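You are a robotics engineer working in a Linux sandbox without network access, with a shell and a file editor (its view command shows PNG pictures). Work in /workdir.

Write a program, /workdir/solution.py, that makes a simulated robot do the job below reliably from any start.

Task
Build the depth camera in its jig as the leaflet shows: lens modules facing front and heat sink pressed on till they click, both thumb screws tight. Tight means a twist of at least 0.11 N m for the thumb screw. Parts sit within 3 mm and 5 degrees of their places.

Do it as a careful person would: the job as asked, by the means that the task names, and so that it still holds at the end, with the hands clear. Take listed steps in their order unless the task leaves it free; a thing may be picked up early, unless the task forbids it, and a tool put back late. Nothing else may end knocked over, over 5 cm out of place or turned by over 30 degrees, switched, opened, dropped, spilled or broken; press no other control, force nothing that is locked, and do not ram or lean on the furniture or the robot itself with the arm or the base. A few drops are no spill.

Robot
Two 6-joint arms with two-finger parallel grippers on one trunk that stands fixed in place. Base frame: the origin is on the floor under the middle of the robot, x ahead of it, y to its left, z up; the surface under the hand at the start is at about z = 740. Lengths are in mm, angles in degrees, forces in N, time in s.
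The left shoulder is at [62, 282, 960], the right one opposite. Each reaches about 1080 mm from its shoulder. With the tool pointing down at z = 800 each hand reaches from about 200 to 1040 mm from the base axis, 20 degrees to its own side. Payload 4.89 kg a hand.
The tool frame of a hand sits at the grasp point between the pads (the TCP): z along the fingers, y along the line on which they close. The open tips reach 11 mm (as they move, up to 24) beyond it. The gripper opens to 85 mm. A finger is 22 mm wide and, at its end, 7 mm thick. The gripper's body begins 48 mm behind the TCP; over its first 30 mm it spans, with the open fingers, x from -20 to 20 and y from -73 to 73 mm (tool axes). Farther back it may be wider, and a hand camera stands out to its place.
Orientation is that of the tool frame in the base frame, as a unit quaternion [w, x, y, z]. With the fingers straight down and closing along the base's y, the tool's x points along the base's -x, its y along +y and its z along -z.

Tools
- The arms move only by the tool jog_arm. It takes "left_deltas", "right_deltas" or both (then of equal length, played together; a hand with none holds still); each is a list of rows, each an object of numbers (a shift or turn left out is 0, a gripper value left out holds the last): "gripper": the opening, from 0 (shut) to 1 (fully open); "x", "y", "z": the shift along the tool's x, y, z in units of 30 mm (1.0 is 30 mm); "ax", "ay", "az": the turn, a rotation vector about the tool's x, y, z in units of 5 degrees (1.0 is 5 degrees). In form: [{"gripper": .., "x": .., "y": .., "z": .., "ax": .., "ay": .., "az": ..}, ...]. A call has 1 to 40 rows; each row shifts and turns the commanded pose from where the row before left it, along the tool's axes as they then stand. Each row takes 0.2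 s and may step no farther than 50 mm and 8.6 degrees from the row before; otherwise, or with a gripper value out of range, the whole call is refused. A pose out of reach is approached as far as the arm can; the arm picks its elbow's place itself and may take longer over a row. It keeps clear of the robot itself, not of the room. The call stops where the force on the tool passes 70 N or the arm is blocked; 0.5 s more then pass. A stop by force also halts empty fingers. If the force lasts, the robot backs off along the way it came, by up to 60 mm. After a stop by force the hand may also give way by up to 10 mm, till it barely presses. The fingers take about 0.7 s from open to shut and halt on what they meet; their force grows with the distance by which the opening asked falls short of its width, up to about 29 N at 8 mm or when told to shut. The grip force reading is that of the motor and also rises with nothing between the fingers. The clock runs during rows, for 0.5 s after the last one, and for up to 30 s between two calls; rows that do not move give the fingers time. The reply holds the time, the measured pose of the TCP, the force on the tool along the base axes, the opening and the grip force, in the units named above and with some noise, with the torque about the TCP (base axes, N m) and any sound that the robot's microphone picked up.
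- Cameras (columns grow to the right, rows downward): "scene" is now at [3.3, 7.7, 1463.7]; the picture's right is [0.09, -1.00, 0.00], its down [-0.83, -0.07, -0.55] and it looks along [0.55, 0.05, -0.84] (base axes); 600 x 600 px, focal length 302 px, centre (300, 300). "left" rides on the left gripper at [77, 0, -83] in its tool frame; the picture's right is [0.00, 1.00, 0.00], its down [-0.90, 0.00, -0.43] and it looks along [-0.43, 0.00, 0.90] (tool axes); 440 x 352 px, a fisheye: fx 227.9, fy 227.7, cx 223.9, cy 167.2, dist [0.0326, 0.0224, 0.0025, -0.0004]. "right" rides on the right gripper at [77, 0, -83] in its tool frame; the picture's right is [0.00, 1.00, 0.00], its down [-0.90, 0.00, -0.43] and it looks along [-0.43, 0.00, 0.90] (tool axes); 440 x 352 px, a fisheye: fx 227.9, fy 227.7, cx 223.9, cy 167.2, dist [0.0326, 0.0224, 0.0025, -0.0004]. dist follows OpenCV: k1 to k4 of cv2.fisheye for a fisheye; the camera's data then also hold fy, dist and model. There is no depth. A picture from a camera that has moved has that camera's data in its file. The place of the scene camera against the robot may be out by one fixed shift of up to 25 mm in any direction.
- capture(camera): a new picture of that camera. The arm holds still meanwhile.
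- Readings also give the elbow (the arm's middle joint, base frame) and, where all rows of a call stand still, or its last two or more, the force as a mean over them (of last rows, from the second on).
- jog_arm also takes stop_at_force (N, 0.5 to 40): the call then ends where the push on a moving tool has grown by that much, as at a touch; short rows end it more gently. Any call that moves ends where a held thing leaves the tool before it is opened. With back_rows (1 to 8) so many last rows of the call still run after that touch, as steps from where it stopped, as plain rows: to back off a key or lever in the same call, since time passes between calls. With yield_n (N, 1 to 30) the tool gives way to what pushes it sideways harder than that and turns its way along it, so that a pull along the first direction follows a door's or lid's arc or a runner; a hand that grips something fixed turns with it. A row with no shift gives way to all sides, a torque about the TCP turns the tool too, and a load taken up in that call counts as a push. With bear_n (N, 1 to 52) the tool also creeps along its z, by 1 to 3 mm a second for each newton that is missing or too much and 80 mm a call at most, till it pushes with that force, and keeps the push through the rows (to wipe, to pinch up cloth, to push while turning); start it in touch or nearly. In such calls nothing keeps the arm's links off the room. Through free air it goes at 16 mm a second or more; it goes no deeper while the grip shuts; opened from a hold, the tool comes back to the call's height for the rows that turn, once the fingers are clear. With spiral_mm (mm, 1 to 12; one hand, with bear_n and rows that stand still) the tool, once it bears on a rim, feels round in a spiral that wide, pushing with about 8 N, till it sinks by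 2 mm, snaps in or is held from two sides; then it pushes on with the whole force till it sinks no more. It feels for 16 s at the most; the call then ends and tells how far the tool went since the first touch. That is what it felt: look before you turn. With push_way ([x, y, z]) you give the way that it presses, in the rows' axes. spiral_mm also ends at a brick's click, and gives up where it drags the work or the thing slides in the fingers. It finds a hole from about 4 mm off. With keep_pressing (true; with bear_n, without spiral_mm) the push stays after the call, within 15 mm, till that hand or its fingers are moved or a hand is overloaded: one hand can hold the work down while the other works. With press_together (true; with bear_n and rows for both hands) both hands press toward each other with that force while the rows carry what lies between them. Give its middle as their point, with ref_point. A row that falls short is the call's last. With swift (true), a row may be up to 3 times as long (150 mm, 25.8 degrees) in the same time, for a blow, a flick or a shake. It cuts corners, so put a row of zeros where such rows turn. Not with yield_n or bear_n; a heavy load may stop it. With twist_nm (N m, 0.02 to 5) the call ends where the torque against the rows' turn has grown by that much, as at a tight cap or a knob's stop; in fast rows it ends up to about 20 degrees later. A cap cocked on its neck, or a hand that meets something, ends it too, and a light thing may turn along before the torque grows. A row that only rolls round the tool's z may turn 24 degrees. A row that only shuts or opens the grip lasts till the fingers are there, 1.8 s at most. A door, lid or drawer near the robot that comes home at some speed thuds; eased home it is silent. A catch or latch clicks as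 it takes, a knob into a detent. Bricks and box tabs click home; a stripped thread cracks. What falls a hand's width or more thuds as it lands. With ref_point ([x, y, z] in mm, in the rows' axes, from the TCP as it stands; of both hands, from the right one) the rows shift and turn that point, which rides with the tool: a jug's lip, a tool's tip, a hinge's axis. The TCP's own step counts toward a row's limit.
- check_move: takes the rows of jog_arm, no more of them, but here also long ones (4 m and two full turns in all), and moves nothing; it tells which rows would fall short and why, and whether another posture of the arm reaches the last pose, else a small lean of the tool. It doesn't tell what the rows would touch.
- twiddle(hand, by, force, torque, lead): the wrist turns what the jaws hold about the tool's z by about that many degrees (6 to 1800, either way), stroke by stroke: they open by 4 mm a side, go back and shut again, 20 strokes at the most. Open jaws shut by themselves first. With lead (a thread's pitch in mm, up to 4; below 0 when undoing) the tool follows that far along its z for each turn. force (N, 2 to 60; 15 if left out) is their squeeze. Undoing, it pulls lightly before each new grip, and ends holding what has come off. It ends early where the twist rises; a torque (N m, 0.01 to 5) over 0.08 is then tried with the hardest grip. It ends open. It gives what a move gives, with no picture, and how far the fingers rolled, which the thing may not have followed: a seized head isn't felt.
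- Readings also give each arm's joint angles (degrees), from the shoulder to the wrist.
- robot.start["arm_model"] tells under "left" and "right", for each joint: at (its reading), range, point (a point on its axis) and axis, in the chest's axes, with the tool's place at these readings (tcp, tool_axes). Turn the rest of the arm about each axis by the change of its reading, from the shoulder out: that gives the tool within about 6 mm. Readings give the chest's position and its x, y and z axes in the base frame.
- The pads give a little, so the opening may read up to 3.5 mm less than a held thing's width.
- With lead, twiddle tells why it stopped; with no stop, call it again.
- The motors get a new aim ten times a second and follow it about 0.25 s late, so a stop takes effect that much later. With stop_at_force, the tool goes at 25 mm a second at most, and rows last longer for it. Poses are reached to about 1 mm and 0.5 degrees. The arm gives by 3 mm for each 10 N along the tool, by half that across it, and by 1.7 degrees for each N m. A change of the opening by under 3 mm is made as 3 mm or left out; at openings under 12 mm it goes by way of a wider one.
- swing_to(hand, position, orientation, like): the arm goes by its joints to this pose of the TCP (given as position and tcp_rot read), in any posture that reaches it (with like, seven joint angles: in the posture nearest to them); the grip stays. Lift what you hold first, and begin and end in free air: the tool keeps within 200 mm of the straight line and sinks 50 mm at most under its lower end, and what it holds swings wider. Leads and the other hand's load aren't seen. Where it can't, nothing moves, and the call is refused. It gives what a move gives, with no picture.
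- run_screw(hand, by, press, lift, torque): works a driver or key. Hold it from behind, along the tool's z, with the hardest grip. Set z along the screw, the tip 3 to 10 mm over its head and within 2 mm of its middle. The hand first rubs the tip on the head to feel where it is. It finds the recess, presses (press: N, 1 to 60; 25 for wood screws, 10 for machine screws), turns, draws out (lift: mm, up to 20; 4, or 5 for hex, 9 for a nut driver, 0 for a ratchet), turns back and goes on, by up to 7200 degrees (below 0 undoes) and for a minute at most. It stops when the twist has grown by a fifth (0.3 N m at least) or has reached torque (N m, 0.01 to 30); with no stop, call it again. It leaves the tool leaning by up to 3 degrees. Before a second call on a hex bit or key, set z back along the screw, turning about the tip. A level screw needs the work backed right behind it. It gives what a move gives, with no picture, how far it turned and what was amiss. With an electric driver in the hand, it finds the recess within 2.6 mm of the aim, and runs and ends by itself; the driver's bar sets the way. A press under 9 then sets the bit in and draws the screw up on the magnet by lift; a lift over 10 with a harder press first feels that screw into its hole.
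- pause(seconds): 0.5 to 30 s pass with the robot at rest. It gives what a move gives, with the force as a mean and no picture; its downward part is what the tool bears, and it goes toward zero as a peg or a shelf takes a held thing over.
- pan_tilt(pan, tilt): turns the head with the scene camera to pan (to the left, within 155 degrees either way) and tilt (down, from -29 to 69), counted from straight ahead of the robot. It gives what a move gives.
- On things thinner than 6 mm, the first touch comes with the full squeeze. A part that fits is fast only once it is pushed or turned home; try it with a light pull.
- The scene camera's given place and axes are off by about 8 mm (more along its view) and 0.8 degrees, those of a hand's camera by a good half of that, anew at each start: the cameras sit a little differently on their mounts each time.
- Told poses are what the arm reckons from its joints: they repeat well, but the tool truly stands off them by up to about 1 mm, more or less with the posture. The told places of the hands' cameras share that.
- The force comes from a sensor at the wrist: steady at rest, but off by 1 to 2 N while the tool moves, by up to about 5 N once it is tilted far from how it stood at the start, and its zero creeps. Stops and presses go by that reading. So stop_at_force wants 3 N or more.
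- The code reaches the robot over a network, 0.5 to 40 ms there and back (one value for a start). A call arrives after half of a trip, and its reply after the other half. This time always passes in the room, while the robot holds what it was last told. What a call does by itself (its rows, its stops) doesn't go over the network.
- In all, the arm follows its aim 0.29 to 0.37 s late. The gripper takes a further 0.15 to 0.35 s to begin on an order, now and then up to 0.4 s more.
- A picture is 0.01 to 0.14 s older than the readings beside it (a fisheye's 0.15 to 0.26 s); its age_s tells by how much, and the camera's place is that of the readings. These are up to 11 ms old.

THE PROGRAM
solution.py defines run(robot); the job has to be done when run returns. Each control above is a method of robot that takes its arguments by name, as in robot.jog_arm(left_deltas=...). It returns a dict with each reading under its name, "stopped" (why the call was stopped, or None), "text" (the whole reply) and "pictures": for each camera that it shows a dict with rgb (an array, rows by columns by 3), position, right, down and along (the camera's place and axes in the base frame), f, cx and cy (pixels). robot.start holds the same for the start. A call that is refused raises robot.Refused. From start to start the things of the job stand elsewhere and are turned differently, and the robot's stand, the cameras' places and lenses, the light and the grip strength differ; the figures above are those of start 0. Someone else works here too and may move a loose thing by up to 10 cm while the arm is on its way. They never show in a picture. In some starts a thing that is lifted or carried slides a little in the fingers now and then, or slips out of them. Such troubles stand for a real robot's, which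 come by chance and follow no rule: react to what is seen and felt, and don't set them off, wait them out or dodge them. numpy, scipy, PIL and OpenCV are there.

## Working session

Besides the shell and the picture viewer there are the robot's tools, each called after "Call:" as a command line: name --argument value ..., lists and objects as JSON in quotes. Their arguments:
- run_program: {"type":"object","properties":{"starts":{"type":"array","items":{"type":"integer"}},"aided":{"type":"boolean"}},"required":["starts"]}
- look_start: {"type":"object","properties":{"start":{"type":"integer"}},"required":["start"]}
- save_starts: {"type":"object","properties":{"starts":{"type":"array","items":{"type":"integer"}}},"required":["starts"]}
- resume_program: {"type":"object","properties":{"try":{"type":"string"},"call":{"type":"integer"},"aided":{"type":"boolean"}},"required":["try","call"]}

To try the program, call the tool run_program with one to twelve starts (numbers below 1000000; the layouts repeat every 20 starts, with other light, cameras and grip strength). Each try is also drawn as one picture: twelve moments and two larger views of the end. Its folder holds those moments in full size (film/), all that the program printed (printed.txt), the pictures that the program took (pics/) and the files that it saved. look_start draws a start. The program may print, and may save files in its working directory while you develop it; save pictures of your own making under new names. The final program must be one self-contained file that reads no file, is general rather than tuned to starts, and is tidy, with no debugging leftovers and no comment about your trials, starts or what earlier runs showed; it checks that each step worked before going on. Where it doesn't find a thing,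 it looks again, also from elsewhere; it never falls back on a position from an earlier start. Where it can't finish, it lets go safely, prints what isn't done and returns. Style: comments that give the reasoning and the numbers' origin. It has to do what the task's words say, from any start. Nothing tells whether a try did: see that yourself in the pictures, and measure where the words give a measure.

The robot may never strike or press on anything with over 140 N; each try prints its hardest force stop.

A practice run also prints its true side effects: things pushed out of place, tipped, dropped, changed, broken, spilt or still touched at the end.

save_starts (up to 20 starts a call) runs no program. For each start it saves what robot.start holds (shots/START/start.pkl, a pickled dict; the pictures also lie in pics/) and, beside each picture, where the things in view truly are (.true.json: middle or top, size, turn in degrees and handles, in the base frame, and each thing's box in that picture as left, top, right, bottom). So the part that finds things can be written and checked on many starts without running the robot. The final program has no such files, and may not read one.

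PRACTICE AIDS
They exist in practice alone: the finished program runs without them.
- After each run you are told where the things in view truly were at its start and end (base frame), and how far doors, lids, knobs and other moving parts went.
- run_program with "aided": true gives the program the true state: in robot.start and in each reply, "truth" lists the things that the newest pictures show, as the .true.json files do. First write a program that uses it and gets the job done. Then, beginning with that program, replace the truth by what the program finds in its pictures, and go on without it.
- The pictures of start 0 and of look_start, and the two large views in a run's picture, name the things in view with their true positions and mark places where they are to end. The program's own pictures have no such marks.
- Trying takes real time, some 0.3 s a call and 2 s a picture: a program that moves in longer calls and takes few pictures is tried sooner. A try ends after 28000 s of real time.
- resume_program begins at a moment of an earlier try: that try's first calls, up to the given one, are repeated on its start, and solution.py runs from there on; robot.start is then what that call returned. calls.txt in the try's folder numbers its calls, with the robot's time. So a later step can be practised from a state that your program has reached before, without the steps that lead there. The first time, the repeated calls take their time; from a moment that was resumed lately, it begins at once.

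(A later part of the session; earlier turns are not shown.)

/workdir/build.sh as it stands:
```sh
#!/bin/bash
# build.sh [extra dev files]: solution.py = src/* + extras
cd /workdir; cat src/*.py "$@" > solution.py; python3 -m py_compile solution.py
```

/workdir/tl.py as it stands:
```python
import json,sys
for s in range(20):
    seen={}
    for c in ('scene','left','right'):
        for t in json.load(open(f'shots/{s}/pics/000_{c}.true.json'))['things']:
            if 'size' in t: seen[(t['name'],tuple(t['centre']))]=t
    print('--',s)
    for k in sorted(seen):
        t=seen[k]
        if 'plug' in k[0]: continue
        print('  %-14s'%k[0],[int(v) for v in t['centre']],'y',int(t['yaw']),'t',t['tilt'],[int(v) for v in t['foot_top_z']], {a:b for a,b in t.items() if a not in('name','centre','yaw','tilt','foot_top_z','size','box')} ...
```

```bash
cd /workdir && cat src/f_arm.py src/g_table.py
```

```text
# ---------------------------------------------------------------------------
# The arms.
# ---------------------------------------------------------------------------
FULL_GAP = 85.0
FINGERS_DOWN = turn(y=180)     # the task's "straight down" pose: the camera is on the robot's side
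GIVE = 0.5                     # mm that the arm gives for each newton, as measured when it presses down


class Trouble(Exception):
    """A step did not come out as it should."""


class Lost(Trouble):
    """A part is not to be found."""


def hand_down(position, bearing=0.0, lean=0.0):
    """The tool pointing down, its camera looking towards that heading; a lean above 0 raises the camera."""
    return shift(*position) @ turn(z=bearing) @ FINGERS_DOWN @ turn(y=lean)


class Arm:
    def __init__(self, robot, side, state):
        self.robot, self.side, self.state = robot, side, state
        self.sign = 1 if side == "left" else -1
        # The TCP's reading stands off the camera's told place by a fixed fraction of a mm. The camera's counts.
        told = robot.start["pictures"][side]
        self.bias = (frame(told["position"], told["along"], told["down"]) @ inv(MOUNT))[:3, 3] - state[side + "_position"]
        self.mount_error, self.offset = np.eye(4), np.zeros(3)    # of the camera on the hand, of the arm in the room
        self.aim = self.pose    # the commanded pose, which the rows of jog_arm build on
        self.base_joint = np.array(robot.start["arm_model"][side]["point"][0][:2])
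        self.greys, self.clicks = [], 0

    @property
    def pose(self):
        w, x, y, z = self.state[self.side + "_tcp_rot"]
        return pose(self.state[self.side + "_position"] + self.bias + self.offset,
                    Rotation.from_quat([x, y, z, w]).as_matrix())

    @property
    def white(self):
        """The bench's grey as this camera shows it. The first pictures show the most of the bench."""
        return np.median(self.greys[:5], 0)

    @property
    def gap(self):
        return self.state[self.side + "_finger_gap"]

    @property
    def force(self):
        return np.array(self.state.get(self.side + "_mean force", self.state[self.side + "_ft_force"]))

    def call(self, control, **arguments):
        reply = getattr(self.robot, control)(**arguments)
        if "clock" in reply:
            self.state.clear()
            self.state.update(reply)
        self.clicks += any(sound in str(reply.get("heard")) for sound in ("snap", "click"))
        return reply

    def look(self):
        picture = self.call("capture", camera=self.side)["pictures"][self.side]
        self.greys.append(bench_colour(picture["rgb"]) if len(self.greys) < 5 else None)
        return View(picture, self)

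    def split(self, T):
        """A tool pose as its lean (a rotation vector) and its heading, counted from the middle of the wrist's range."""
        lean = tipping(UP, -T[:3, 2])
        bearing = heading(-(turn(*-lean) @ T)[:3, 0])
        return lean, wrap(bearing - self.middle(T[:3, 3]))

    def middle(self, position):
        """The heading of the arm's plane, at which the last joint reads 0. The wrist stands 134 mm off that plane."""
        out = position[:2] - self.base_joint
        return heading(out) + self.sign * np.degrees(np.arcsin(134 / max(np.linalg.norm(out), 200)))

    def path(self, start, goal, step):
        """Poses along a straight line. The turn goes the way that keeps the last joint within its 175 degrees."""
        (lean0, roll0), (lean1, roll1) = self.split(start), self.split(goal)
        a, b = start[:3, 3], goal[:3, 3]
        bearing0, bearing1 = roll0 + self.middle(a), roll1 + self.middle(b)
        turning = np.linalg.norm(lean1 - lean0) + abs(bearing1 - bearing0)
        n = int(max(np.linalg.norm(b - a) / step, turning / 8)) + 1
        return [shift(*(a + t * (b - a))) @ turn(*(lean0 + t * (lean1 - lean0)))
                @ turn(z=bearing0 + t * (bearing1 - bearing0)) @ FINGERS_DOWN for t in np.arange(1, n + 1) / n]

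    def rows(self, poses):
        steps = [inv(a) @ b for a, b in zip([self.aim] + poses, poses)]
        return [dict(zip(("x", "y", "z", "ax", "ay", "az"), map(float, [*(s[:3, 3] / 30), *(rotvec(s) / 5)])))
                for s in steps]

    def play(self, poses, gap=None, **options):
        """Runs through the poses. Gives the reason if the robot stopped on the way."""
        for i in range(0, len(poses), 40):
            part = poses[i:i + 40]
            rows = self.rows(part)
            if gap is not None and i == 0:
                rows[0]["gripper"] = float(np.clip(gap / FULL_GAP, 0, 1))
            stopped = self.call("jog_arm", **{self.side + "_deltas": rows}, **options)["stopped"]
            self.aim = self.pose if stopped else part[-1]
            if stopped:
                return stopped
        return None

    def route(self, goals, step):
        poses = [self.aim]
        for goal in goals:
            poses += self.path(poses[-1], goal, step)
        return poses[1:]

    def reaches(self, *goals):
        poses = self.route(goals, 100)
        poses = poses[::-(len(poses) // 40 + 1)][::-1]    # check_move takes 40 rows, but long ones
        return "short" not in self.call("check_move", **{self.side + "_deltas": self.rows(poses)})["text"]

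    def follow(self, poses, gap=None, **options):
        """Runs through poses in free air and comes to rest there."""
        start = self.aim
        # Two rows of rest: the arm follows 0.37 s late at the worst, and a picture may be 0.26 s old.
        stopped = self.play(poses + poses[-1:] * 2, gap, **options)
        if apart(start, self.aim)[0] > 8 and apart(self.aim, self.pose)[0] > 0.5:
            self.aim = self.pose    # errors in the commanded pose must not add up
        if stopped:
            raise Trouble(f"the {self.side} arm stopped: {stopped}")

    def move(self, *goals, step=45.0, **options):
        self.follow(self.route(goals, step), **options)

    def creep(self, *goals):
        """Moves close by things, and stops at a touch. The force reading is off by up to 2 N in motion."""
        self.move(*goals, step=5.0, stop_at_force=6)

    def grip(self, gap):
        self.play([self.aim], gap)
        return self.gap


# ---------------------------------------------------------------------------
# The loose parts: how each may lie, how it can be held and where it goes.
# ---------------------------------------------------------------------------
Grip = namedtuple("Grip", "pose width cost seats")    # the tool in the part's frame; seats: it fits into the case


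def top_grips(tips, closing, width, asides):
    """Grips from above with the finger tips at tips or, at some cost, beside or above that place."""
    return [Grip(frame(tips, -UP, way * closing) @ shift(aside, 0, -higher - tip_reach(width)), width,
                 2 * abs(aside) + 3 * higher, True)
            for way in (1, -1) for higher in (0, 3) for aside in asides]


def slant_grips(middle, closing, width):
    """Grips from all round the closing line, to turn a part over or to take it out of a tight spot."""
    return [Grip(frame(middle, np.cross(closing, (0.6, 0.5, 0.4)) if closing[2] else -UP, way * closing)
                 @ turn(y=slant) @ shift(aside, 0, depth - tip_reach(width)), width, 3 * abs(aside) + 4 * (4 - depth), False)
            for way in (1, -1) for slant in range(0, 360, 15) for depth in (4, 2, 0, -2) for aside in (0, -2, 2)]


class Thing:
    def __init__(self, name, shape, place=None):
        self.name, self.shape, self.pose = name, shape, place

    @property
    def middle(self):
        return apply(self.pose, self.shape.centre)


class Part(Thing):
    """A thing that goes onto its base, at seat (in the base's frame)."""
    ups, tilt = [UP], 15      # the axes that may point up where it lies, and by how much they may be off
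    twins = []                # changes of its pose that leave it looking much the same
    symmetries = [np.eye(4)]  # changes of its pose in which it fits just as well
    rests = [UP]              # the axes that may point up where it is put down: each is a quarter turn from the first
    sure = 0.5                # the share of its edges that must agree in every view; look-alikes stay below it
    clicks = False
    loose = 0.0               # mm that it stands above its seat before it is pressed or screwed home
    release = 6.0             # mm by which the fingers open at the seat

    def __init__(self, name, shape, base, seat):
        super().__init__(name, shape)
        self.base, self.seat = base, seat
        self.seated = self.held = False
        self.last_seen = None

    @property
    def home(self):
        return self.base.pose @ self.seat

    def off_seat(self):
        """By how much it is beside its seat, above it, and turned from it."""
        off = apply(inv(self.home), self.middle) - self.shape.centre
        return np.hypot(*off[:2]), off[2], min(apart(self.pose, self.home @ s)[1] for s in self.symmetries)

    def plain(self, T):
        """One pose for all those that can't be told apart."""
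        return T

    def odds(self, T):
        """What speaks for a pose besides the picture, in shares of agreeing edges."""
        return 0.0


class Board(Part):
    side, paint, size = "left", "green", 80
    grips = top_grips((0, 4, CAN_TOP - 10), Y, 12, (0, -6, 6))
    hover, entry = 45, 5


class Lens(Part):
    side, size, ups, tilt, clicks = "left", 18, [UP, -Y], 25, True
    twins = [around((0, 0, 10.5), turn(y=roll)) for roll in (90, 180, 270)]
    rests = [UP, X, -X, -Y]
    # In the case the fingers have room only before and behind a module: one of them bears on the barrel's rim.
    grips = (top_grips((0, -2.8, 6), Y, 21.6, (0, -3, 3))
             + slant_grips((0, -2.8, 10), Y, 21.6) + slant_grips((0, 0, 10), X, 18))
    hover, entry, loose = 30, 2.7, 1.0

    def __init__(self, paint, board):
        super().__init__(paint + " lens module", lens_shape(paint), board, shift(*SOCKETS[paint], BOARD_TOP))
        self.paint = paint

    def odds(self, T):
        # The chamfer is out of sight on an upright model, which so has fewer edges that can disagree.
        return 0.08 * (T[2, 2] < 0.5 and np.abs(T[2, :3]).max() > 0.9999)


class Sink(Part):
    side, paint, size, ups, clicks = "left", "fins", 36, [UP, Y], True
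    sure = 0.6
    symmetries = [np.eye(4), turn(z=180)]
    rests = [UP, Y, -Y]
    grips = top_grips((0, 0, 7), X, 36, (0, -3, 3)) + slant_grips((0, 0, 9), X, 36) + slant_grips((0, 0, 9), Y, 18)
    hover, entry, loose = 30, 2.7, 1.0


class Plate(Part):
    side, paint, size, ups, tilt = "right", "teal", 94, [UP, Y], 10
    # The lens barrels stand close behind the plate: the fingers take only its top 6.5 mm.
    grips = top_grips((0, 0, 24.7), Y, 4, (0, -10, 10))
    rests = []
    hover, entry = 42, 32
    release = 10.0    # below 12 mm the gripper would first open wider

    def plain(self, T):
        return T if T[0, 1] > 0 else T @ turn(z=180)    # in its holder its back is away from the robot


class Cover(Part):
    side, paint, size, tilt = "right", "beige", 100, 10
    twins = [turn(z=180)]
    grips = top_grips((0, -2, 2.5), X, 15.5, (0, -12, 12))
    hover, entry = 30, 5


class Screw(Part):
    side, paint, size, ups, tilt = "right", "black", 18, [UP, X], 25
    # By its paint the head is much like a ball: its axis may point any way.
    twins = [around((0, 0, HEAD_HEIGHT / 2), turn(*slant * level(bearing)))
             for slant, step in ((45, 60), (90, 30), (135, 60), (180, 360)) for bearing in range(0, 360, step)]
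    sure = 0.43
    symmetries = [turn(z=bearing) for bearing in range(0, 360, 15)]
    rests = [X, -X]
    grips = ([grip for bearing in range(0, 180, 15) for grip in top_grips((0, 0, 3), level(bearing), 17.6, (0,))]
             + [grip for bearing in range(0, 180, 30) for grip in slant_grips((0, 0, 7), level(bearing), 17.6)])
    hover, entry, loose = 30, SHAFT_LENGTH, 4.2

    def plain(self, T):
        across = np.cross(UP, T[:3, 2])
        return frame(T[:3, 3], T[:3, 2], across if np.linalg.norm(across) > 0.01 else Y)


def parts_in_order(case):
    """The leaflet's steps."""
    board = Board("circuit board", board_shape(), case, BOARD_IN_CASE)
    cover = Cover("cover", cover_shape(), case, COVER_IN_CASE)
    return [board, *(Lens(paint, board) for paint in ("red", "yellow", "blue")),
            Sink("heat sink", sink_shape(), board, shift(*SOCKETS["heat sink"], BOARD_TOP)),
            Plate("face plate", plate_shape(), case, PLATE_IN_CASE), cover,
            *(Screw(side + " thumb screw", screw_shape(), cover, shift(*post, 0))
              for side, post in zip(("left", "right"), POSTS))]


def recognise(part, spot, views, others, pads):
    """The pose of the part near that spot, and how sure it is: the least that any one view agrees with it."""
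    shape = part.shape

    def merit(result):
        T, share = result
        # Nothing sinks into the ground; what seems to hover is fitted wrongly, unless it lies on something else.
        return share + 0.5 * paint_share(shape, T, views) + part.odds(T) - 0.05 * abs(min(over_ground(shape, T, pads), 2))

    guesses = [T @ twin for up in part.ups for T in search(shape, spot, views, [up], part.tilt)[0][:1]
               for twin in [np.eye(4)] + part.twins]
    rough = [fit(shape, T, views, [3, 3, 3, 8, 8, 8], (4, 3, 2, 1.5), others, T @ shift(*shape.centre)) for T in guesses]
    results = []
    for T, _ in sorted(rough, key=merit, reverse=True)[:6]:
        T, share = settle(shape, [T], views, others, 6)
        T = part.plain(T)
        results.append((T, share))
        # Most things lie flat, and a fit can be some degrees off: the flat pose wins unless it fits clearly worse.
        axis = max(np.vstack([T[:3, :3].T, -T[:3, :3].T]), key=lambda axis: axis[2])
        if angle(axis, UP) < 15:
            T = around(apply(T, shape.centre), turn(*tipping(axis, UP))) @ T
            T, share = settle(shape, [T, shift(z=-over_ground(shape, T, pads)) @ T], views, others, 0.01)
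            results.append((part.plain(T), share + 0.08))
    global LAST; LAST=[(float(merit(r)),float(r[1]),r[0]) for r in results]
    T = max(results, key=merit)[0]
    painted = paint_share(shape, T, views) > 0.2
    return T, painted * min(agreement(shape, T, [view], others) for view in views)


def over_ground(shape, T, pads):
    """How far the shape is above the bench and the pads that lie on it."""
    points = apply(T, shape.hull)
    on_pad = np.any([(np.abs(apply(inv(pad), points)[:, :2]) < (113, 98)).all(1) for pad in pads], 0)
    return (points[:, 2] - np.where(on_pad, PAD_Z, BENCH_Z)).min()
```

```bash
cd /workdir && cat src/h_bench.py src/i_plan.py
```

```text
# ---------------------------------------------------------------------------
# What is known of the bench, and the looks that find it out.
# ---------------------------------------------------------------------------
CLOSE_LOOKS = [(-45, -15), (0, 12), (45, -15)]    # bearing and lean: three lines of sight about 45 degrees apart
LOOKOUT_Z = 1060.0                                # from here one picture takes in a whole pad and what is round it


def looking_at(point, bearing, lean, distance):
    """The tool pose that shows the point a little above the picture's middle, clear of the fingers."""
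    T = hand_down((0, 0, 0), bearing, lean)
    return shift(*(point - apply(T @ MOUNT, (0, -0.09 * distance, distance)))) @ T


def lookout(x, y, z=LOOKOUT_Z):
    """The tool pose with the camera at that place, looking nearly straight down."""
    return looking_at(np.array([x, y, z]), 0, 15, 0)


class Bench:
    def __init__(self, robot):
        state = dict(robot.start)
        self.arms = {side: Arm(robot, side, state) for side in ("left", "right")}
        self.case = Thing("case", CASE)
        self.pads = {side: Thing(side + " pad", pad_shape(side)) for side in self.arms}
        self.parts = parts_in_order(self.case)
        self.parked = set()

    def things(self, but=None):
        return [thing for thing in (self.case, *self.pads.values(), *self.parts) if thing.pose is not None and thing is not but]

    def screens(self, but, point):
        """The things near that point whose places are known well enough to tell what they hide."""
        return [(thing.shape, thing.pose) for thing in self.things(but) if getattr(thing, "seated", True)
                and np.linalg.norm(thing.middle - point) < thing.shape.radius + 100]

    # ----- Getting about -----

    def travel(self, arm, goal, gap=None, load=None):
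        """Moves up, over the highest thing on the bench and down to goal. load: points that ride with the tool."""
        body = [hand_shape(round(g), True).hull for g in (arm.gap, arm.gap if gap is None else gap)]
        body = np.vstack(body + ([] if load is None else [load]))
        ceiling = 10 + max([JIG_Z + CASE_TOP] + [apply(t.pose, t.shape.hull)[:, 2].max() for t in self.things()
                                                 if not getattr(t, "held", False)])

        def raised(T):
            return shift(z=max(0.0, ceiling - apply(T, body)[:, 2].min())) @ T

        stops = [raised(arm.aim), raised(goal)]
        if self.case.pose is not None and np.linalg.norm((goal - arm.aim)[:2, 3]) > 100:
            # Leaflets stand along the back of the bench: a longer way sideways is gone in front of them.
            front = self.case.pose[0, 3] + 60
            stops[1:1] = [shift(x=front - T[0, 3]) @ T for T in stops if T[0, 3] > front + 20]
        poses = [arm.aim]
        for i, stop in enumerate(stops + [goal]):
            if np.abs(stop - poses[-1]).max() > 1e-6:
                leg = arm.path(poses[-1], stop, 35)
                poses += [raised(T) for T in leg] if 0 < i < len(stops) else leg
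        arm.follow(poses[1:] or poses, gap)

    def park(self, arm):
        if arm.side not in self.parked:
            self.travel(arm, hand_down((420, arm.sign * 480, 1000)), FULL_GAP)
            self.parked.add(arm.side)

    def use(self, side):
        """That arm, with the other one out of its way."""
        self.park(self.arms["left" if side == "right" else "right"])
        self.parked.discard(side)
        return self.arms[side]

    def arm_for(self, part, point):
        """The arm on the side of the part's pad, unless the point is well over on the other side."""
        across = point[1] - self.case.pose[1, 3]
        return self.use(part.side if abs(across) < 150 else "left" if across > 0 else "right")

    def look(self, arm, T, gap=FULL_GAP):
        self.travel(arm, T, gap)
        return arm.look()

    def look_closely(self, arm, point, looks, distance=175):
        if arm.split(arm.aim)[1] + arm.middle(arm.aim[:3, 3]) > 0:
            looks = looks[::-1]    # begin with the bearing that is nearer
        views = []
        for bearing, lean in looks:
            # Very near the robot and very far from it, some leans are out of reach.
            poses = [looking_at(point, bearing, lean + change, distance) for change in (0, 12, -12, -24)]
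            views.append(self.look(arm, next((T for T in poses if arm.reaches(T)), poses[0])))
        return views

    # ----- The first look round -----

    def survey(self):
        views = []
        for side in ("right", "left"):
            arm = self.use(side)
            self.calibrate(arm)
            own = [self.look(arm, T) for T in self.lookouts(arm)]
            beside = [p for p in spots("pink", 200, own) if arm.sign * (p - self.case.middle)[1] > 0]
            T, share = find_pad(self.pads[side].shape, own, beside[:1])
            if share > 0.3:
                self.pads[side].pose = shift(z=PAD_Z - T[2, 3]) @ T
            views += own
        # The heat sink comes last: anything of bare metal looks like it, and by then the rest is accounted for.
        for part in sorted(self.parts, key=lambda part: isinstance(part, Sink)):
            part.pose = next(iter(self.sightings(part, views)), None)
            part.last_seen = None if part.pose is None else part.middle

    def lookouts(self, arm):
        x, y = self.case.pose[:2, 3]
        return [lookout(x - 90, y + arm.sign * 140), lookout(x - 40, y + arm.sign * 330)]

    def calibrate(self, arm):
        """Looks at the case from four sides, to learn where the camera truly sits and where the case is."""
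        for x, y in ((600, 30), (520, -120), (520, 180), (680, 30)):
            case = self.case.pose
            if case is None:
                view = self.look(arm, lookout(x, y))
                case, share = find_case(view, spots("beige", 100, [view])[:3])
                if share < 0.5:    # the case gives 0.65 or more, anything else under 0.5
                    continue
                case = shift(*case[:2, 3], JIG_Z) @ turn(z=heading(case[:3, 0]))
            # The third look is with the fingers nearly shut, which shows their pads.
            looks = [(-90 * arm.sign, 0, 130, FULL_GAP), (0, 0, 130, FULL_GAP), (0, -25, 100, 20), (90 * arm.sign, 0, 130, FULL_GAP)]
            views = [self.look(arm, hand_down(case[:3, 3] + up * UP + (0 if lean else 15) * level(bearing), bearing, lean), gap)
                     for bearing, lean, up, gap in looks]
            case, share = calibrate(arm, views, case)
            print(f"{arm.side} calib", fmt(case), share, fmt(arm.mount_error)) #DEV
            if share > 0.45:
                if self.case.pose is None:
                    self.case.pose = shift(*case[:2, 3], JIG_Z) @ turn(z=heading(case[:3, 0]))
                # Each arm reckons its place up to 1 mm off. From here on both count from the case.
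                arm.offset = (self.case.pose - case)[:3, 3]
                arm.aim = shift(*arm.offset) @ arm.aim
                return
            arm.mount_error = np.eye(4)
        raise Trouble("the case can't be made out")

    # ----- Finding a part -----

    def sightings(self, part, views, near=None):
        """Rough poses that the part may have by these views, the likeliest first."""
        if near is None:    # the middle of its pad, give or take
            near = self.case.middle + (0, 260 * self.arms[part.side].sign, 0)

        def doubt(spot):
            # Plugs, leads and the leaflet's drawings can look like parts, but they lie farther off or are known.
            column = np.array([(*spot[:2], z) for z in np.arange(BENCH_Z, BENCH_Z + 60, 4)])
            taken = any(t.shape.distance(apply(inv(t.pose), column)).min() < 4
                        for t in self.things(part) if t not in self.pads.values())
            return 0.5 * taken + max(0.0, np.linalg.norm((spot - near)[:2]) - 140) / 300

        # The bench's front edge is 250 mm before the case.
        places = [spot for spot in spots(part.paint, part.size, views) if -240 < spot[0] - self.case.middle[0] < 300]
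        found = []
        for rank, spot in sorted(enumerate(places), key=lambda place: 0.04 * place[0] + doubt(place[1]))[:5]:
            nearest = sorted(views, key=lambda view: np.linalg.norm(view.pose[:3, 3] - spot))[:2]
            T = search(part.shape, self.on_top(part, spot), nearest, part.ups, part.tilt)[0][0]
            T, share = fit(part.shape, T, nearest, [3, 3, 3, 6, 6, 6], about=T @ shift(*part.shape.centre))
            looks = share + paint_share(part.shape, T, nearest)
            if looks > 0.4:
                found.append((looks - 0.04 * rank - doubt(apply(T, part.shape.centre)), T))
        print("sightings", part.name, [(round(float(m), 2), apply(T, part.shape.centre).round().tolist()) for m, T in found]) #DEV
        return [T for _, T in sorted(found, key=lambda f: -f[0])]

    def on_top(self, part, spot):
        """The spot at the height at which a small thing would lie there."""
        column = np.array([(*spot[:2], z) for z in np.arange(BENCH_Z, BENCH_Z + 70, 2)])
        solid = np.any([shape.distance(apply(inv(T), column)) < 1 for shape, T in self.screens(part, spot)] + [column[:, 2] == BENCH_Z], 0)
        return column[solid][-1] + 10 * UP

    def leads(self, part):
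        """Points at which to look for the part: where it was, then what ever wider looks turn up."""
        if part.pose is not None:
            yield part.middle
        x, y = self.case.pose[:2, 3]
        if part.last_seen is not None:
            near = part.last_seen
            arm = self.arm_for(part, near)
            views = [self.look(arm, lookout(np.clip(near[0] - 60, 380, x + 60), near[1] + aside)) for aside in (-60, 60)]
            yield from (apply(T, part.shape.centre) for T in self.sightings(part, views, near)[:3])
        for low in (False, True):
            for side in sorted(self.arms, key=lambda side: side != part.side):
                arm = self.use(side)
                places = [lookout(max(x - back, 380), y + arm.sign * out, 960) for back, way in ((200, 1), (20, -1))
                          for out in (40, 220, 400)[::way]] if low else self.lookouts(arm)
                views = [self.look(arm, T) for T in places]
                yield from (apply(T, part.shape.centre) for T in self.sightings(part, views)[:3])

    def find(self, part):
        """Measures how the part lies. Gives the arm that did so, which is the one to take it."""
        tried = []
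        for point in self.leads(part):
            arm = self.arm_for(part, point)
            # A place that turns up again may hold the part half hidden: look from other sides, and ask for less.
            again = min(2, sum(np.linalg.norm((point - p)[:2]) < 20 for p in tried))
            tried.append(point)
            views = self.look_closely(arm, point, [(b + (0, 50, -50)[again], lean + 5 * again) for b, lean in CLOSE_LOOKS])
            if self.make_out(part, point, views, part.sure - 0.05 * again):
                for other in self.parts:    # the fingers will have to get past its neighbours
                    if other is not part and not other.seated and other.pose is not None:
                        if np.linalg.norm(other.middle - part.middle) < other.shape.radius + part.shape.radius + 30:
                            self.make_out(other, other.middle, views, other.sure - 0.15)
                return arm
            part.pose = None
        raise Lost(f"the {part.name} is nowhere to be seen")

    def make_out(self, part, point, views, needed):
        pads = [pad.pose for pad in self.pads.values() if pad.pose is not None]
        T, sure = recognise(part, point, views, self.screens(part, point), pads)
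        middle = apply(T, part.shape.centre)
        print("make_out", part.name, np.round(point), "->", fmt(T), "tilt %.0f sure %.2f" % (angle(T[:3, 2], UP), sure)) #DEV
        same = [other for other in self.parts if other is not part and other.pose is not None
                and other.paint == part.paint and np.linalg.norm(other.middle - middle) < 10]
        if sure < needed or any(other.seated for other in same):
            return False
        for other in same:    # the two screws are alike: they swap their names
            other.pose, other.last_seen = part.pose, part.last_seen
            if other.pose is not None and np.linalg.norm(other.middle - middle) < 10:
                other.pose = None
        part.pose, part.last_seen = T, middle
        return True


# ---------------------------------------------------------------------------
# Choosing a grip, and where to take the part with it.
# ---------------------------------------------------------------------------
Plan = namedtuple("Plan", "grip opening target seating")
STAND_OFF = 45.0    # mm before the grip at which the camera has a last clear look
# The outermost points of the hand, its camera and the wrist, in the tool frame.
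OUTLINE = np.array([(0, 73, -50), (0, -73, -50), (100, 0, -80), (100, 0, -130)]
                   + [(*55 * level(a)[:2], -back) for a in range(0, 360, 90) for back in (150, 250, 330)])


def awkwardness(bench, arm, T):
    """The cost of a tool pose: by its lean, by the wrist's roll, and by how far it may reach into a leaflet."""
    lean, roll = angle(T[:3, 2], -UP), abs(arm.split(T)[1])
    sideways = abs(90 - angle(T[:3, 1], UP))
    if lean > 62 or sideways > 42 or roll > 165:
        return np.inf
    # The leaflets stand 110 mm or more behind the case's middle, lean back by 0.6 and are 265 mm high.
    x, _, z = (apply(T, OUTLINE) - (bench.case.pose[0, 3], 0, BENCH_Z)).T
    into_leaflet = np.max((x - 110 - 0.6 * z) * (z < 300))
    return 0.2 * lean + lean ** 2 / 200 + 0.5 * sideways + roll / 25 + 2 * max(0.0, into_leaflet + 15)


def room(shape, T, things):
    """The least distance between a shape at T and the things or the bench."""
    points = apply(T, shape.hull)
    least, points = points[:, 2].min() - BENCH_Z, points[points[:, 2] < BENCH_Z + 80]
    for thing in things:
        near = points[np.linalg.norm(points - thing.middle, axis=1) < thing.shape.radius + 6]
        if len(near):
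            least = min(least, thing.shape.distance(apply(inv(thing.pose), near)).min(),
                        shape.distance(apply(inv(T) @ thing.pose, thing.shape.hull)).min())
    return least


def finger_room(grip, opening, T, things):
    """The least room that the hand has, open or shut, at a part with pose T."""
    return min(room(hand_shape(round(gap, 1), True), T @ grip.pose, things) for gap in (opening, grip.width))


def free_places(bench, arm, part):
    """The two places on the arm's pad that are farthest from all else."""
    pad = bench.pads[arm.side]
    if pad.pose is None:
        return []
    places = apply(pad.pose, [(x, y, 0) for x in range(-75, 76, 15) for y in range(-60, 61, 15)])
    standing = np.vstack([np.vstack([apply(t.pose, t.shape.hull), t.middle]) for t in bench.things(part)])
    standing = standing[standing[:, 2] > PAD_Z + 1, :2]
    merit = np.array([min(np.linalg.norm(standing - p[:2], axis=1).min(), part.shape.radius + 45) for p in places])
    merit -= 0.02 * np.abs(places[:, 0] - 580)    # where the arm leans most freely
    for thing in bench.things(part):
        merit -= 100 * (thing.shape.distance(apply(inv(thing.pose), places + 7 * UP)) < 6.9) * (thing is not pad)
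    first = places[merit.argmax()]
    return [first, places[(merit - 100 * (np.linalg.norm(places - first, axis=1) < 50)).argmax()]]


def targets(part, grip, places):
    """Where a part may be taken with that grip: the cost, its pose there, and whether that is its seat."""
    approach = grip.pose[:3, 2]
    if not places:
        # A screw may be set into its hole with the hand aslant, to be taken anew from above.
        if grip.seats or (isinstance(part, Screw) and angle(approach, -UP) < 62):
            yield from ((0 if grip.seats else 100, part.home @ s, True) for s in part.symmetries)
        return
    for up in part.rests:
        if angle(approach, -up) < 62 and abs(grip.pose[:3, 1] @ up) < 0.1:
            lying = turn(*tipping(up, UP))
            lying[:3, 3] = -apply(lying, part.shape.centre) * (1, 1, 0) - apply(lying, part.shape.hull)[:, 2].min() * UP
            for place in places:
                for yaw in range(0, 360, 30):
                    T = shift(*place) @ turn(z=yaw) @ lying
                    # Best upright and turned as in the case; else with its top to one side, where there is room to lean.
                    yield (0.1 * angle(T[:3, 0], part.home[:3, 0]) if up is UP else 200 + 30 * abs(T[0, 2])), T, False


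def plan(bench, arm, part, in_seat=False):
    """The cheapest way to take the part to its seat; failing that, to a place from which that will be easier."""
    things = bench.things(part)
    picks = []
    for grip in part.grips:
        cost = grip.cost + awkwardness(bench, arm, part.pose @ grip.pose)
        if cost < np.inf and (grip.seats or not in_seat):
            # Wide open fingers forgive the most; narrower ones get past a neighbour.
            for opening, extra in ((grip.width + 14, 0), (max(grip.width + 7, 13), 5)):
                clear = finger_room(grip, opening, part.pose, things)
                picks.append((cost + extra + 4 * max(0.0, 3.5 - clear), clear, grip, opening))
                if clear > 3.5:
                    break
    if in_seat:
        return Plan(*min(picks, key=lambda pick: pick[0] + 20 * max(0.0, 1 - pick[1]))[2:], part.pose, True)
    # The measured poses are good to about 1 mm. As a last resort the fingers may brush a neighbour.
    for least in (1.2, -1.5):
        for places in ([], free_places(bench, arm, part)):
            options = [(cost + extra + awkwardness(bench, arm, T @ grip.pose), Plan(grip, opening, T, seating))
                       for cost, clear, grip, opening in picks if clear > least
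                       for extra, T, seating in targets(part, grip, places)]
            refusals = 0
            for cost, option in sorted(options, key=lambda option: option[0]):
                grip, _, T, seating = option
                if cost == np.inf or refusals > 40:
                    break
                if not (seating and grip.seats):
                    T = shift(z=part.loose if seating else 0) @ T
                    if finger_room(grip, grip.width + part.release, T, things) < 1.2:
                        continue
                    if not seating and room(part.shape, shift(z=3) @ T, things) < 2.5:
                        continue
                start, end = part.pose @ grip.pose, T @ grip.pose
                if arm.reaches(start @ shift(z=-STAND_OFF), start, shift(z=60) @ start, shift(z=60) @ end, end):
                    print("plan", part.name, "cost %.0f" % cost, "open", option.opening, "seating", seating, "pick", fmt(start), "lean %.0f roll %.0f" % (angle(start[:3, 2], -UP), arm.split(start)[1]), "end", fmt(end), "lean %.0f roll %.0f" % (angle(end[:3, 2], -UP), arm.split(end)[1]), "room %.1f" % finger_room(grip, option.opening, part.pose, things)) #DEV
                    return option
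                refusals += 1
    raise Trouble(f"the fingers can't get at the {part.name}")
```

```bash
cd /workdir && cat src/j_job.py; cat dev/dbg.py dev/data.py dev/logs.py
```

```text
# ---------------------------------------------------------------------------
# The job.
# ---------------------------------------------------------------------------
PRESS = 30.0         # N: the task says that push fits take 24 N at the most; these click at about 19
TWIST = 0.16         # N m: the 0.11 asked for, and a margin for the wrist's sensor
PITCH = 0.8          # mm: the thumb screws are M5


def take_hold(bench, arm, part, grip, opening):
    """Shuts the fingers on the part. Gives its pose in the tool frame."""
    view = bench.look(arm, part.pose @ grip.pose @ shift(z=-STAND_OFF), opening)
    screens = bench.screens(part, part.middle)
    # One view can't tell height from distance, so it corrects only the place on the bench.
    T, share = fit(part.shape, part.pose, [view], [1, 1, 0.05, 0.01, 0.01, 1], (4, 3, 2, 1.5, 1.2), screens, shift(*part.middle))
    print("hover", part.name, fmt(inv(part.pose) @ T), "share %.2f paint %.2f" % (share, paint_share(part.shape, T, [view]))) #DEV
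    if share < 0.3 or paint_share(part.shape, T, [view]) < 0 or apart(T, part.pose)[0] > 3:
        raise Trouble("it is no longer where it was")
    part.pose = T
    goal = T @ grip.pose
    arm.creep(goal @ shift(z=-STAND_OFF / 2), goal)
    part.held = True
    gap = arm.grip(0)
    print("gripped", gap, arm.state[arm.side + "_finger_force"], arm.force) #DEV
    if abs(gap - grip.width) > 2.5:
        raise Trouble(f"the fingers shut to {gap} mm, not to {grip.width}")
    return inv(grip.pose)


def in_hand(part, held, view):
    """The part's pose in the tool frame, checked in a picture. Between the pads it can only slide and swivel."""
    about = view.tool @ shift(z=20)
    T, share = fit(part.shape, view.tool @ held, [view], [0.7, 0.3, 0.2, 0.3, 0.7, 0.3], about=about)
    slid, slid_share = max((fit(part.shape, about @ shift(x, 0, z) @ inv(about) @ view.tool @ held, [view],
                                [3, 0.3, 3, 0.3, 6, 0.3], (6, 4, 3, 2, 1.5, 1.2), about=about)
                            for x in (-3, 0, 3) for z in (0, 3, 6)), key=lambda result: result[1])
    print("in hand", part.name, "tight", fmt(inv(about) @ T @ inv(held) @ shift(z=20)), "%.2f" % share, "loose", fmt(inv(about) @ slid @ inv(held) @ shift(z=20)), "%.2f" % slid_share, "paint %.2f" % paint_share(part.shape, T, [view]), "gap", view.gap) #DEV
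    return inv(view.tool) @ (slid if slid_share > share + 0.12 else T)


def carry(bench, arm, part, held, target):
    """Lifts the part, takes it above the target and looks at it there. Gives its pose in the hand, and the view."""
    width = arm.gap
    arm.move(shift(z=10) @ arm.aim, step=5.0, stop_at_force=15)
    bench.travel(arm, shift(z=part.hover) @ target @ inv(held), load=apply(held, part.shape.hull))
    view = arm.look()
    if arm.gap < width - 2:
        raise Trouble("it has slipped out of the fingers")
    return in_hand(part, held, view), view


def lower(arm, goal, entry):
    """Goes straight down to the goal or to a touch, slowly from the height entry on. Gives the height left."""
    arm.creep(shift(z=entry + 3) @ goal)
    # At 6 mm a second the arm's lag adds about 3 N to the touch.
    arm.play([shift(z=z) @ goal for z in np.arange(entry + 1.8, -3, -1.2)], stop_at_force=4)
    return arm.pose[2, 3] - goal[2, 3]


def insert(bench, arm, part, held, target):
    """Sets the part onto its seat, still in the hand."""
    held, view = carry(bench, arm, part, held, target)
    # The base is measured in the same picture as the part, so that the camera's own error drops out.
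    base, place = part.base, target[:3, 3]
    seen, share = fit(base.shape, base.pose, [view], [0.7, 0.7, 0.05, 0.01, 0.01, 0.2], about=shift(*place),
                      others=bench.screens(base, place) + [(part.shape, view.tool @ held)])
    goal = seen @ inv(base.pose) @ target @ inv(held)
    print("base", fmt(inv(base.pose) @ seen), "%.2f" % share) #DEV
    idle = arm.force
    height = lower(arm, goal, part.entry) - part.loose
    print("lowered %.2f" % height, "dxy", (arm.pose - goal)[:2, 3].round(2), "F", (arm.force - idle).round(1)) #DEV
    if height > 1.2:
        # It stands on a rim: the robot feels round for the way in.
        down = [float(v) for v in -UP @ arm.aim[:3, :3]]
        arm.play([arm.aim] * 2, bear_n=9, spiral_mm=3, push_way=down)
        arm.aim = arm.pose
        height = arm.pose[2, 3] - goal[2, 3] - part.loose
        print("spiral %.2f" % height, "dxy", (arm.pose - goal)[:2, 3].round(2), "F", (arm.force - idle).round(1)) #DEV
        if height > 2.0:
            raise Trouble(f"it stands {height:.1f} mm too high")
    return idle


def press(arm, idle):
    """Presses down until the part clicks."""
    clicks = arm.clicks
    for _ in range(12):
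        push = (arm.force - idle)[2]
        print("   press z %.2f F" % arm.pose[2, 3], (arm.force - idle).round(1)) #DEV
        if arm.clicks > clicks or push > PRESS - 2:
            break
        arm.play([shift(z=-GIVE * min(6.0, PRESS - push) * t) @ arm.aim for t in (0.5, 1, 1)])


def tighten(bench, arm, part):
    """Turns the screw in until it is tight."""
    # The thread takes 4.5 mm, or about 2000 degrees; half as much again is allowed for it to catch.
    for degrees in (360, 1440, 1200):
        reply = arm.call("twiddle", hand=arm.side, by=degrees, force=15, torque=TWIST, lead=PITCH)
        arm.aim = arm.pose
        print("twiddled z %.2f" % (arm.pose[2, 3] - part.home[2, 3]), "dxy", (arm.pose - part.home)[:2, 3].round(2), reply["stopped"], arm.force) #DEV
        if reply["stopped"]:
            if "torque asked for" in reply["stopped"]:
                return
            break
    raise Trouble("it has not come tight")


def let_go(arm, part, idle):
    """Takes the load off the part, opens the fingers just enough and draws them back."""
    push = (arm.force - idle)[2]
    if push > 2:
        arm.play([shift(z=GIVE * push) @ arm.aim] * 2)
    if arm.state[arm.side + "_finger_force"] > 3:
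        arm.grip(arm.gap + part.release)
    part.held = False
    arm.move(arm.aim @ shift(z=-10), arm.aim @ shift(z=-35), step=12)


def confirm(bench, arm, part):
    """Measures the part at its seat."""
    home = min((part.home @ s for s in part.symmetries), key=lambda T: apart(T, part.pose)[1])
    middle = apply(home, part.shape.centre)
    views = bench.look_closely(arm, middle, CLOSE_LOOKS[::2])
    screens = bench.screens(part, middle)
    tilt = 0.3 if isinstance(part, Screw) else 1.5    # a screw's own outline tells little of its tilt
    part.pose, share = max((fit(part.shape, shift(z=z) @ home, views, [2, 2, 2, tilt, tilt, 2], others=screens, about=shift(*middle))
                            for z in (0, 3, 6)), key=lambda result: result[1])
    beside, above, turned = part.off_seat()
    print("confirm", part.name, fmt(inv(home) @ part.pose), "beside %.1f above %.1f turned %.1f share %.2f" % (beside, above, turned, share), "paint %.2f" % paint_share(part.shape, part.pose, views)) #DEV
    if share < 0.3:
        raise Trouble("it is not to be seen at its seat")
    # The task allows 3 mm and 5 degrees; the rest is left for the error of this measure.
    if np.hypot(beside, max(above, 0)) > 2.3 or turned > 4:
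        raise Trouble(f"it is {beside:.1f} mm beside its seat, {above:.1f} mm above it and turned by {turned:.0f} degrees")
    # The seats are level and at known heights, more exactly so than the pictures tell.
    part.pose = shift(*part.pose[:2, 3], home[2, 3]) @ turn(z=heading(part.pose[:3, 0]))


def attempt(bench, part):
    """Brings the part one step nearer to being fitted. Tells whether it is fitted now."""
    arm = bench.find(part)
    beside, above, turned = part.off_seat()
    screw = isinstance(part, Screw)
    in_seat = beside < (4 if screw else 1.5) and above < part.loose + 2 and turned < (22 if screw else 4)
    if in_seat and screw:
        part.pose = shift(z=np.clip(above, 0, part.loose)) @ part.home
    grip, opening, target, seating = plan(bench, arm, part, in_seat)
    idle, clicks = arm.force, arm.clicks
    try:
        held = take_hold(bench, arm, part, grip, opening)
        if not seating:
            held, _ = carry(bench, arm, part, held, target)
            idle = arm.force
            lower(arm, target @ inv(held), 2)
        elif not in_seat:
            idle = insert(bench, arm, part, held, target)
        part.pose = target if seating and grip.seats else arm.pose @ held
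        if seating and grip.seats and screw:
            tighten(bench, arm, part)
        if seating and part.clicks and arm.clicks == clicks:
            press(arm, idle)
        let_go(arm, part, idle)
    except Trouble:
        recover(bench, arm, part, grip, idle)
        raise
    part.last_seen = part.middle
    if not (seating and grip.seats):
        return False
    confirm(bench, arm, part)
    if part.clicks and arm.clicks == clicks and not in_seat:
        raise Trouble("it did not click")
    return True


def recover(bench, arm, part, grip, idle):
    """Leaves the part at rest and the hand empty and clear, whatever went wrong."""
    arm.aim = arm.pose
    if part.held and abs(arm.gap - grip.width) < 2.5:
        arm.play([shift(z=-z) @ arm.aim for z in np.arange(2, 80, 2)], stop_at_force=4)
        part.pose = arm.pose @ inv(grip.pose)
    elif part.held:
        part.pose, part.last_seen = None, arm.pose[:3, 3]
    try:
        let_go(arm, part, arm.force)
    except Trouble:
        arm.play(arm.route([shift(z=40) @ arm.aim], 10))


def install(bench, part):
    troubles = 0
    for _ in range(12):
        try:
            if attempt(bench, part):
                part.seated = True
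                print(f"The {part.name} is fitted.")
                return
        except Trouble as trouble:
            print(f"The {part.name}: {trouble}.")
            troubles += 1
            if troubles == 7 or isinstance(trouble, Lost):
                break
    raise Trouble(f"the {part.name} could not be fitted")


def run(robot):
    bench = Bench(robot)
    try:
        bench.survey()
        for part in bench.parts:
            install(bench, part)
    except (Trouble, robot.Refused) as trouble:
        print(f"Giving up: {trouble}. Not fitted: " + ", ".join(part.name for part in bench.parts if not part.seated) + ".")
    for arm in bench.arms.values():
        try:
            bench.park(arm)
        except (Trouble, robot.Refused) as trouble:
            print(f"The {arm.side} arm is not parked: {trouble}.")


# ---- dev only
import json as _json, time as _time
_LOG=open('calls.jsonl','w') if not globals().get('OFFLINE') else None
_call=Arm.call
def _logged(self,control,**a):
    import sys
    t=_time.time(); r=_call(self,control,**a)
    f=sys._getframe(1); names=[]
    while f and len(names)<7: names.append(f.f_code.co_name); f=f.f_back
    d={k:v for k,v in r.items() if k not in('pictures',)}
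    d.update(control=control,side=self.side,stack=names,aim=self.aim.round(4).tolist(),mount=self.mount_error.round(5).tolist(),offset=self.offset.tolist(),gap=self.gap,real=_time.time()-t,
             args={k:(len(v) if k.endswith('deltas') else v) for k,v in a.items()},tag=getattr(self,'tag',None))
    _LOG.write(_json.dumps(d,default=lambda o:np.asarray(o).tolist())+'\n'); _LOG.flush()
    for line in r['text'].split('\n'):
        if not line.startswith(('clock','left_','right_','chest','head pan','left joints','right joints')) and line.strip() and line!='taken': print('   >>',r.get('clock'),line[:300])
    return r
if _LOG: Arm.call=_logged
def fmt(T): return '%s %s'%(np.round(T[:3,3],2).tolist(),np.round(rotvec(T),2).tolist())

class Resumed:
    def __init__(s,robot):
        s.r=robot; st=dict(robot.start)
        if len(st.get('pictures',{}))<3:
            st=dict(robot.pause(seconds=.5)); st['pictures']={}; tr={}
            for c in('scene','left','right'):
                r=robot.capture(camera=c); st['pictures'][c]=r['pictures'][c]
                for t in r.get('truth',[]): tr[t['name'],str(t.get('centre'))]=t
            st['truth']=list(tr.values())
            st['arm_model']={h:{'point':[[60,y,0]]} for h,y in(('left',420),('right',-420))}
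        s.start=st
    def __getattr__(s,n): return getattr(s.r,n)
import sys,glob,json,os,pickle,time
sys.path.insert(0,'/workdir/dev')
from logs import *
OFFLINE=True
for _f in sorted(glob.glob('/workdir/src/*.py')): exec(compile(open(_f).read(),_f,'exec'))
def fmt(T): return '%s %s'%(np.round(T[:3,3],2).tolist(),np.round(rotvec(T),2).tolist())
def tile(ims,cols):
    H=max(i.shape[0] for i in ims);W=max(i.shape[1] for i in ims)
    M=np.zeros((H*((len(ims)+cols-1)//cols),W*cols,3),np.uint8)
    for k,i in enumerate(ims): M[k//cols*H:k//cols*H+i.shape[0],k%cols*W:k%cols*W+i.shape[1]]=i
    return M
class FakeArm:
    def __init__(s,side): s.side=side; s.gap=85; s.mount_error=np.eye(4); s.sign=1 if side=='left' else -1; s.offset=np.zeros(3)
def rundir(s): return [d for d in glob.glob(f'/workdir/runs/0*_start{s}') if d.split('/')[-1][:3] in('009','010','011')][0]
def load(run,mounts=True,logged=False):
    s=None
    if isinstance(run,int): s=run; run=rundir(run)
    arms={k:FakeArm(k) for k in('left','right')}; V=[]
    for c,f in caps(run):
        p=json.load(open(f[:-4]+'.json')); p['rgb']=cv2.imread(f)[...,::-1].copy(); a=arms[c['side']]; a.gap=c['gap']
        if logged: a.mount_error=np.array(c['mount']); a.offset=np.array(c.get('offset',[0,0,0]))
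        v=View(p,a); v.tag=c['tag'] or ''; v.truth=c.get('truth',[]); v.name=f.split('/')[-1][:-4]; v.stack=c['stack']; v.file=f; V.append(v)
    if mounts and s is not None and os.path.exists('/workdir/dev/mounts.pkl'):
        M=pickle.load(open('/workdir/dev/mounts.pkl','rb'))
        for k in arms: arms[k].mount_error,arms[k].case=M[s,k]
        for k,a in arms.items():
            a.offset=np.array([0,0,750-a.case[2,3]]); a.case=shift(*a.offset)@a.case
            for v in V:
                if v.arm is a: v.told=shift(*a.offset)@v.told; v.tool=shift(*a.offset)@v.tool
    for a in arms.values():
        B=[bench_colour(v.rgb) for v in V if v.arm is a][:5] if s is None else [bench_colour(v.rgb) for v in V if v.arm is a and v.tag in('first','calib')]
        if B: a.white=np.median(B,0)
    return arms,V
def true(V,name):
    return [t for v in V for t in v.truth if t['name']==name]
def overlay(v,shape,T,sc=4,pad=8,reach=1.5,others=(),size=None,dots=True):
    m=Matches(v,shape,T,reach,others); q=v.project(apply(T,m.points))
    if not len(q): return np.zeros((10,10,3),np.uint8)
    lo=np.maximum(q.min(0).astype(int)-pad,0); hi=q.max(0).astype(int)+pad
    if size: sc=size/max(hi-lo)
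    im=cv2.resize((255*(v.rgb[lo[1]:hi[1],lo[0]:hi[0],::-1]/255.)**.7).astype(np.uint8),None,fx=sc,fy=sc,interpolation=cv2.INTER_CUBIC)
    if dots:
        for p,ww in zip(q,m.agreement()): cv2.circle(im,tuple(((p-lo+.5)*sc*16-8).astype(int)),14,(0,255,0) if ww>.3 else (0,0,255),-1,cv2.LINE_AA,4)
    return im[::-1,::-1].copy()
def label(im,t):
    im=np.ascontiguousarray(im); cv2.putText(im,str(t),(2,12),0,.45,(0,0,0),3); cv2.putText(im,str(t),(2,12),0,.45,(0,255,255),1); return im
def crop(v,P,mm,size=220):
    P=np.array(P,float); c=v.project(P[None])[0]; r=mm*228/np.linalg.norm(v.pose[:3,3]-P)
    s=size/(2*r); M=np.array([[-s,0,size/2+s*c[0]],[0,-s,size/2+s*c[1]]])
    return (255*(cv2.warpAffine(v.rgb[...,::-1],M,(size,size),flags=cv2.INTER_CUBIC)/255.)**.8).astype(np.uint8)
import json,glob,sys,numpy as np,cv2
def calls(run): return [json.loads(l) for l in open(run+'/calls.jsonl')]
def caps(run):
    C=[c for c in calls(run) if c['control']=='capture']
    F=[f for f in sorted(glob.glob(run+'/pics/*.png'),key=lambda f:int(f.split('/')[-1].split('_')[0])) if not f.split('/')[-1].startswith('000_')]
    return list(zip(C,F[len(F)-len(C):]))
```

```bash
cd /workdir && python3 - <<'E'
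import re
p='src/i_plan.py'; s=open(p).read()
s=s.replace("into_leaflet = np.max((x - 110 - 0.6 * z) * (z < 300))","into_leaflet = np.max(x - 110 - 0.6 * z, where=z < 300, initial=-np.inf)")
open(p,'w').write(s)
E
./build.sh dev/dbg.py && wc -l solution.py && cat dev/tl.py | head -40
```

```text
1671 solution.py


SH=dict(board=board_shape(),lens=lens_shape(),sink=sink_shape(),plate=plate_shape(),cover=cover_shape(),screw=screw_shape())
def looking(arm,P,bearing,lean,d,off=(0,0)):
    T=hand_down((0,0,0),bearing,lean); C=T@MOUNT
    T[:3,3]=np.array(P)-C[:3,3]-C[:3,:3]@[off[0],off[1],d]; return T
def st(arm,tag,case=None):
    print(tag,'z %.2f aimz %.2f'%(arm.pose[2,3],arm.aim[2,3]),'dxy',np.round(arm.pose[:2,3]-arm.aim[:2,3],2),'F',arm.force,'gap',arm.gap,arm.state[arm.side+'_finger_force'])
def calib(arm,case):
    vs=[]
    for b,l,d in((0,0,210),(75*arm.sign*-1,-20,175),(75*arm.sign,20,185),(0,-25,175)):
        arm.move(looking(arm,case[:3,3]+[0,0,18],b,l,d,(0,-15))); vs.append(arm.look())
    case,sc=calibrate(arm,vs,case); print('calib',fmt(case),sc,fmt(arm.mount_error))
    for v in vs: print(fmt(inv(case)@fit(CASE,case,[v],[3]*6)[0]))
    return case
def locate(arm,sh,T,bearing,d=170):
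    vs=[]
    for l in(-22,12):
        arm.move(looking(arm,T[:3,3],bearing,l,d,(0,-10))); vs.append(arm.look())
    T,sc=fit(sh,T,vs,[5,5,5,8,8,5],(6,4,3,2,1.5,1.2)); print('located',fmt(T),sc); return T
def pick(arm,sh,T,G,w,big):
    goal=T@G
    arm.move(shift(z=45)@goal,gap=w+16)
    v=arm.look(); T2,sc=fit(sh,T,[v],[1,1,.3,.3,.3,1]); print('hover',fmt(inv(T)@T2),sc); T=T2; goal=T@G
    arm.move(goal,step=15); st(arm,'down')
    arm.grip(0); st(arm,'gripped')
    H=inv(arm.pose)@T
    arm.move(shift(z=70)@goal,step=20); st(arm,'lifted')
    return H
def inhand(arm,sh,H,v,big):
    T,sc=fit(sh,v.tool@H,[v],[2,2,2 if big else .3,1,2,2],about=v.tool@shift(z=20))
    H2=inv(v.tool)@T; print('inhand',fmt(H2),'change',fmt(inv(H)@H2),sc); return H2
def lower(arm,goal,n=8,top=6,dz=1.2):
    arm.move(shift(z=top)@goal,step=10); st(arm,'above'); f0=arm.force
    for i in range(n):
        arm.play([shift(z=-dz)@arm.aim]*3); print('  h %.2f'%(arm.pose[2,3]-goal[2,3]),end=' '); st(arm,'')
        if abs(arm.force[2]-f0[2])>lower.limit: break
```

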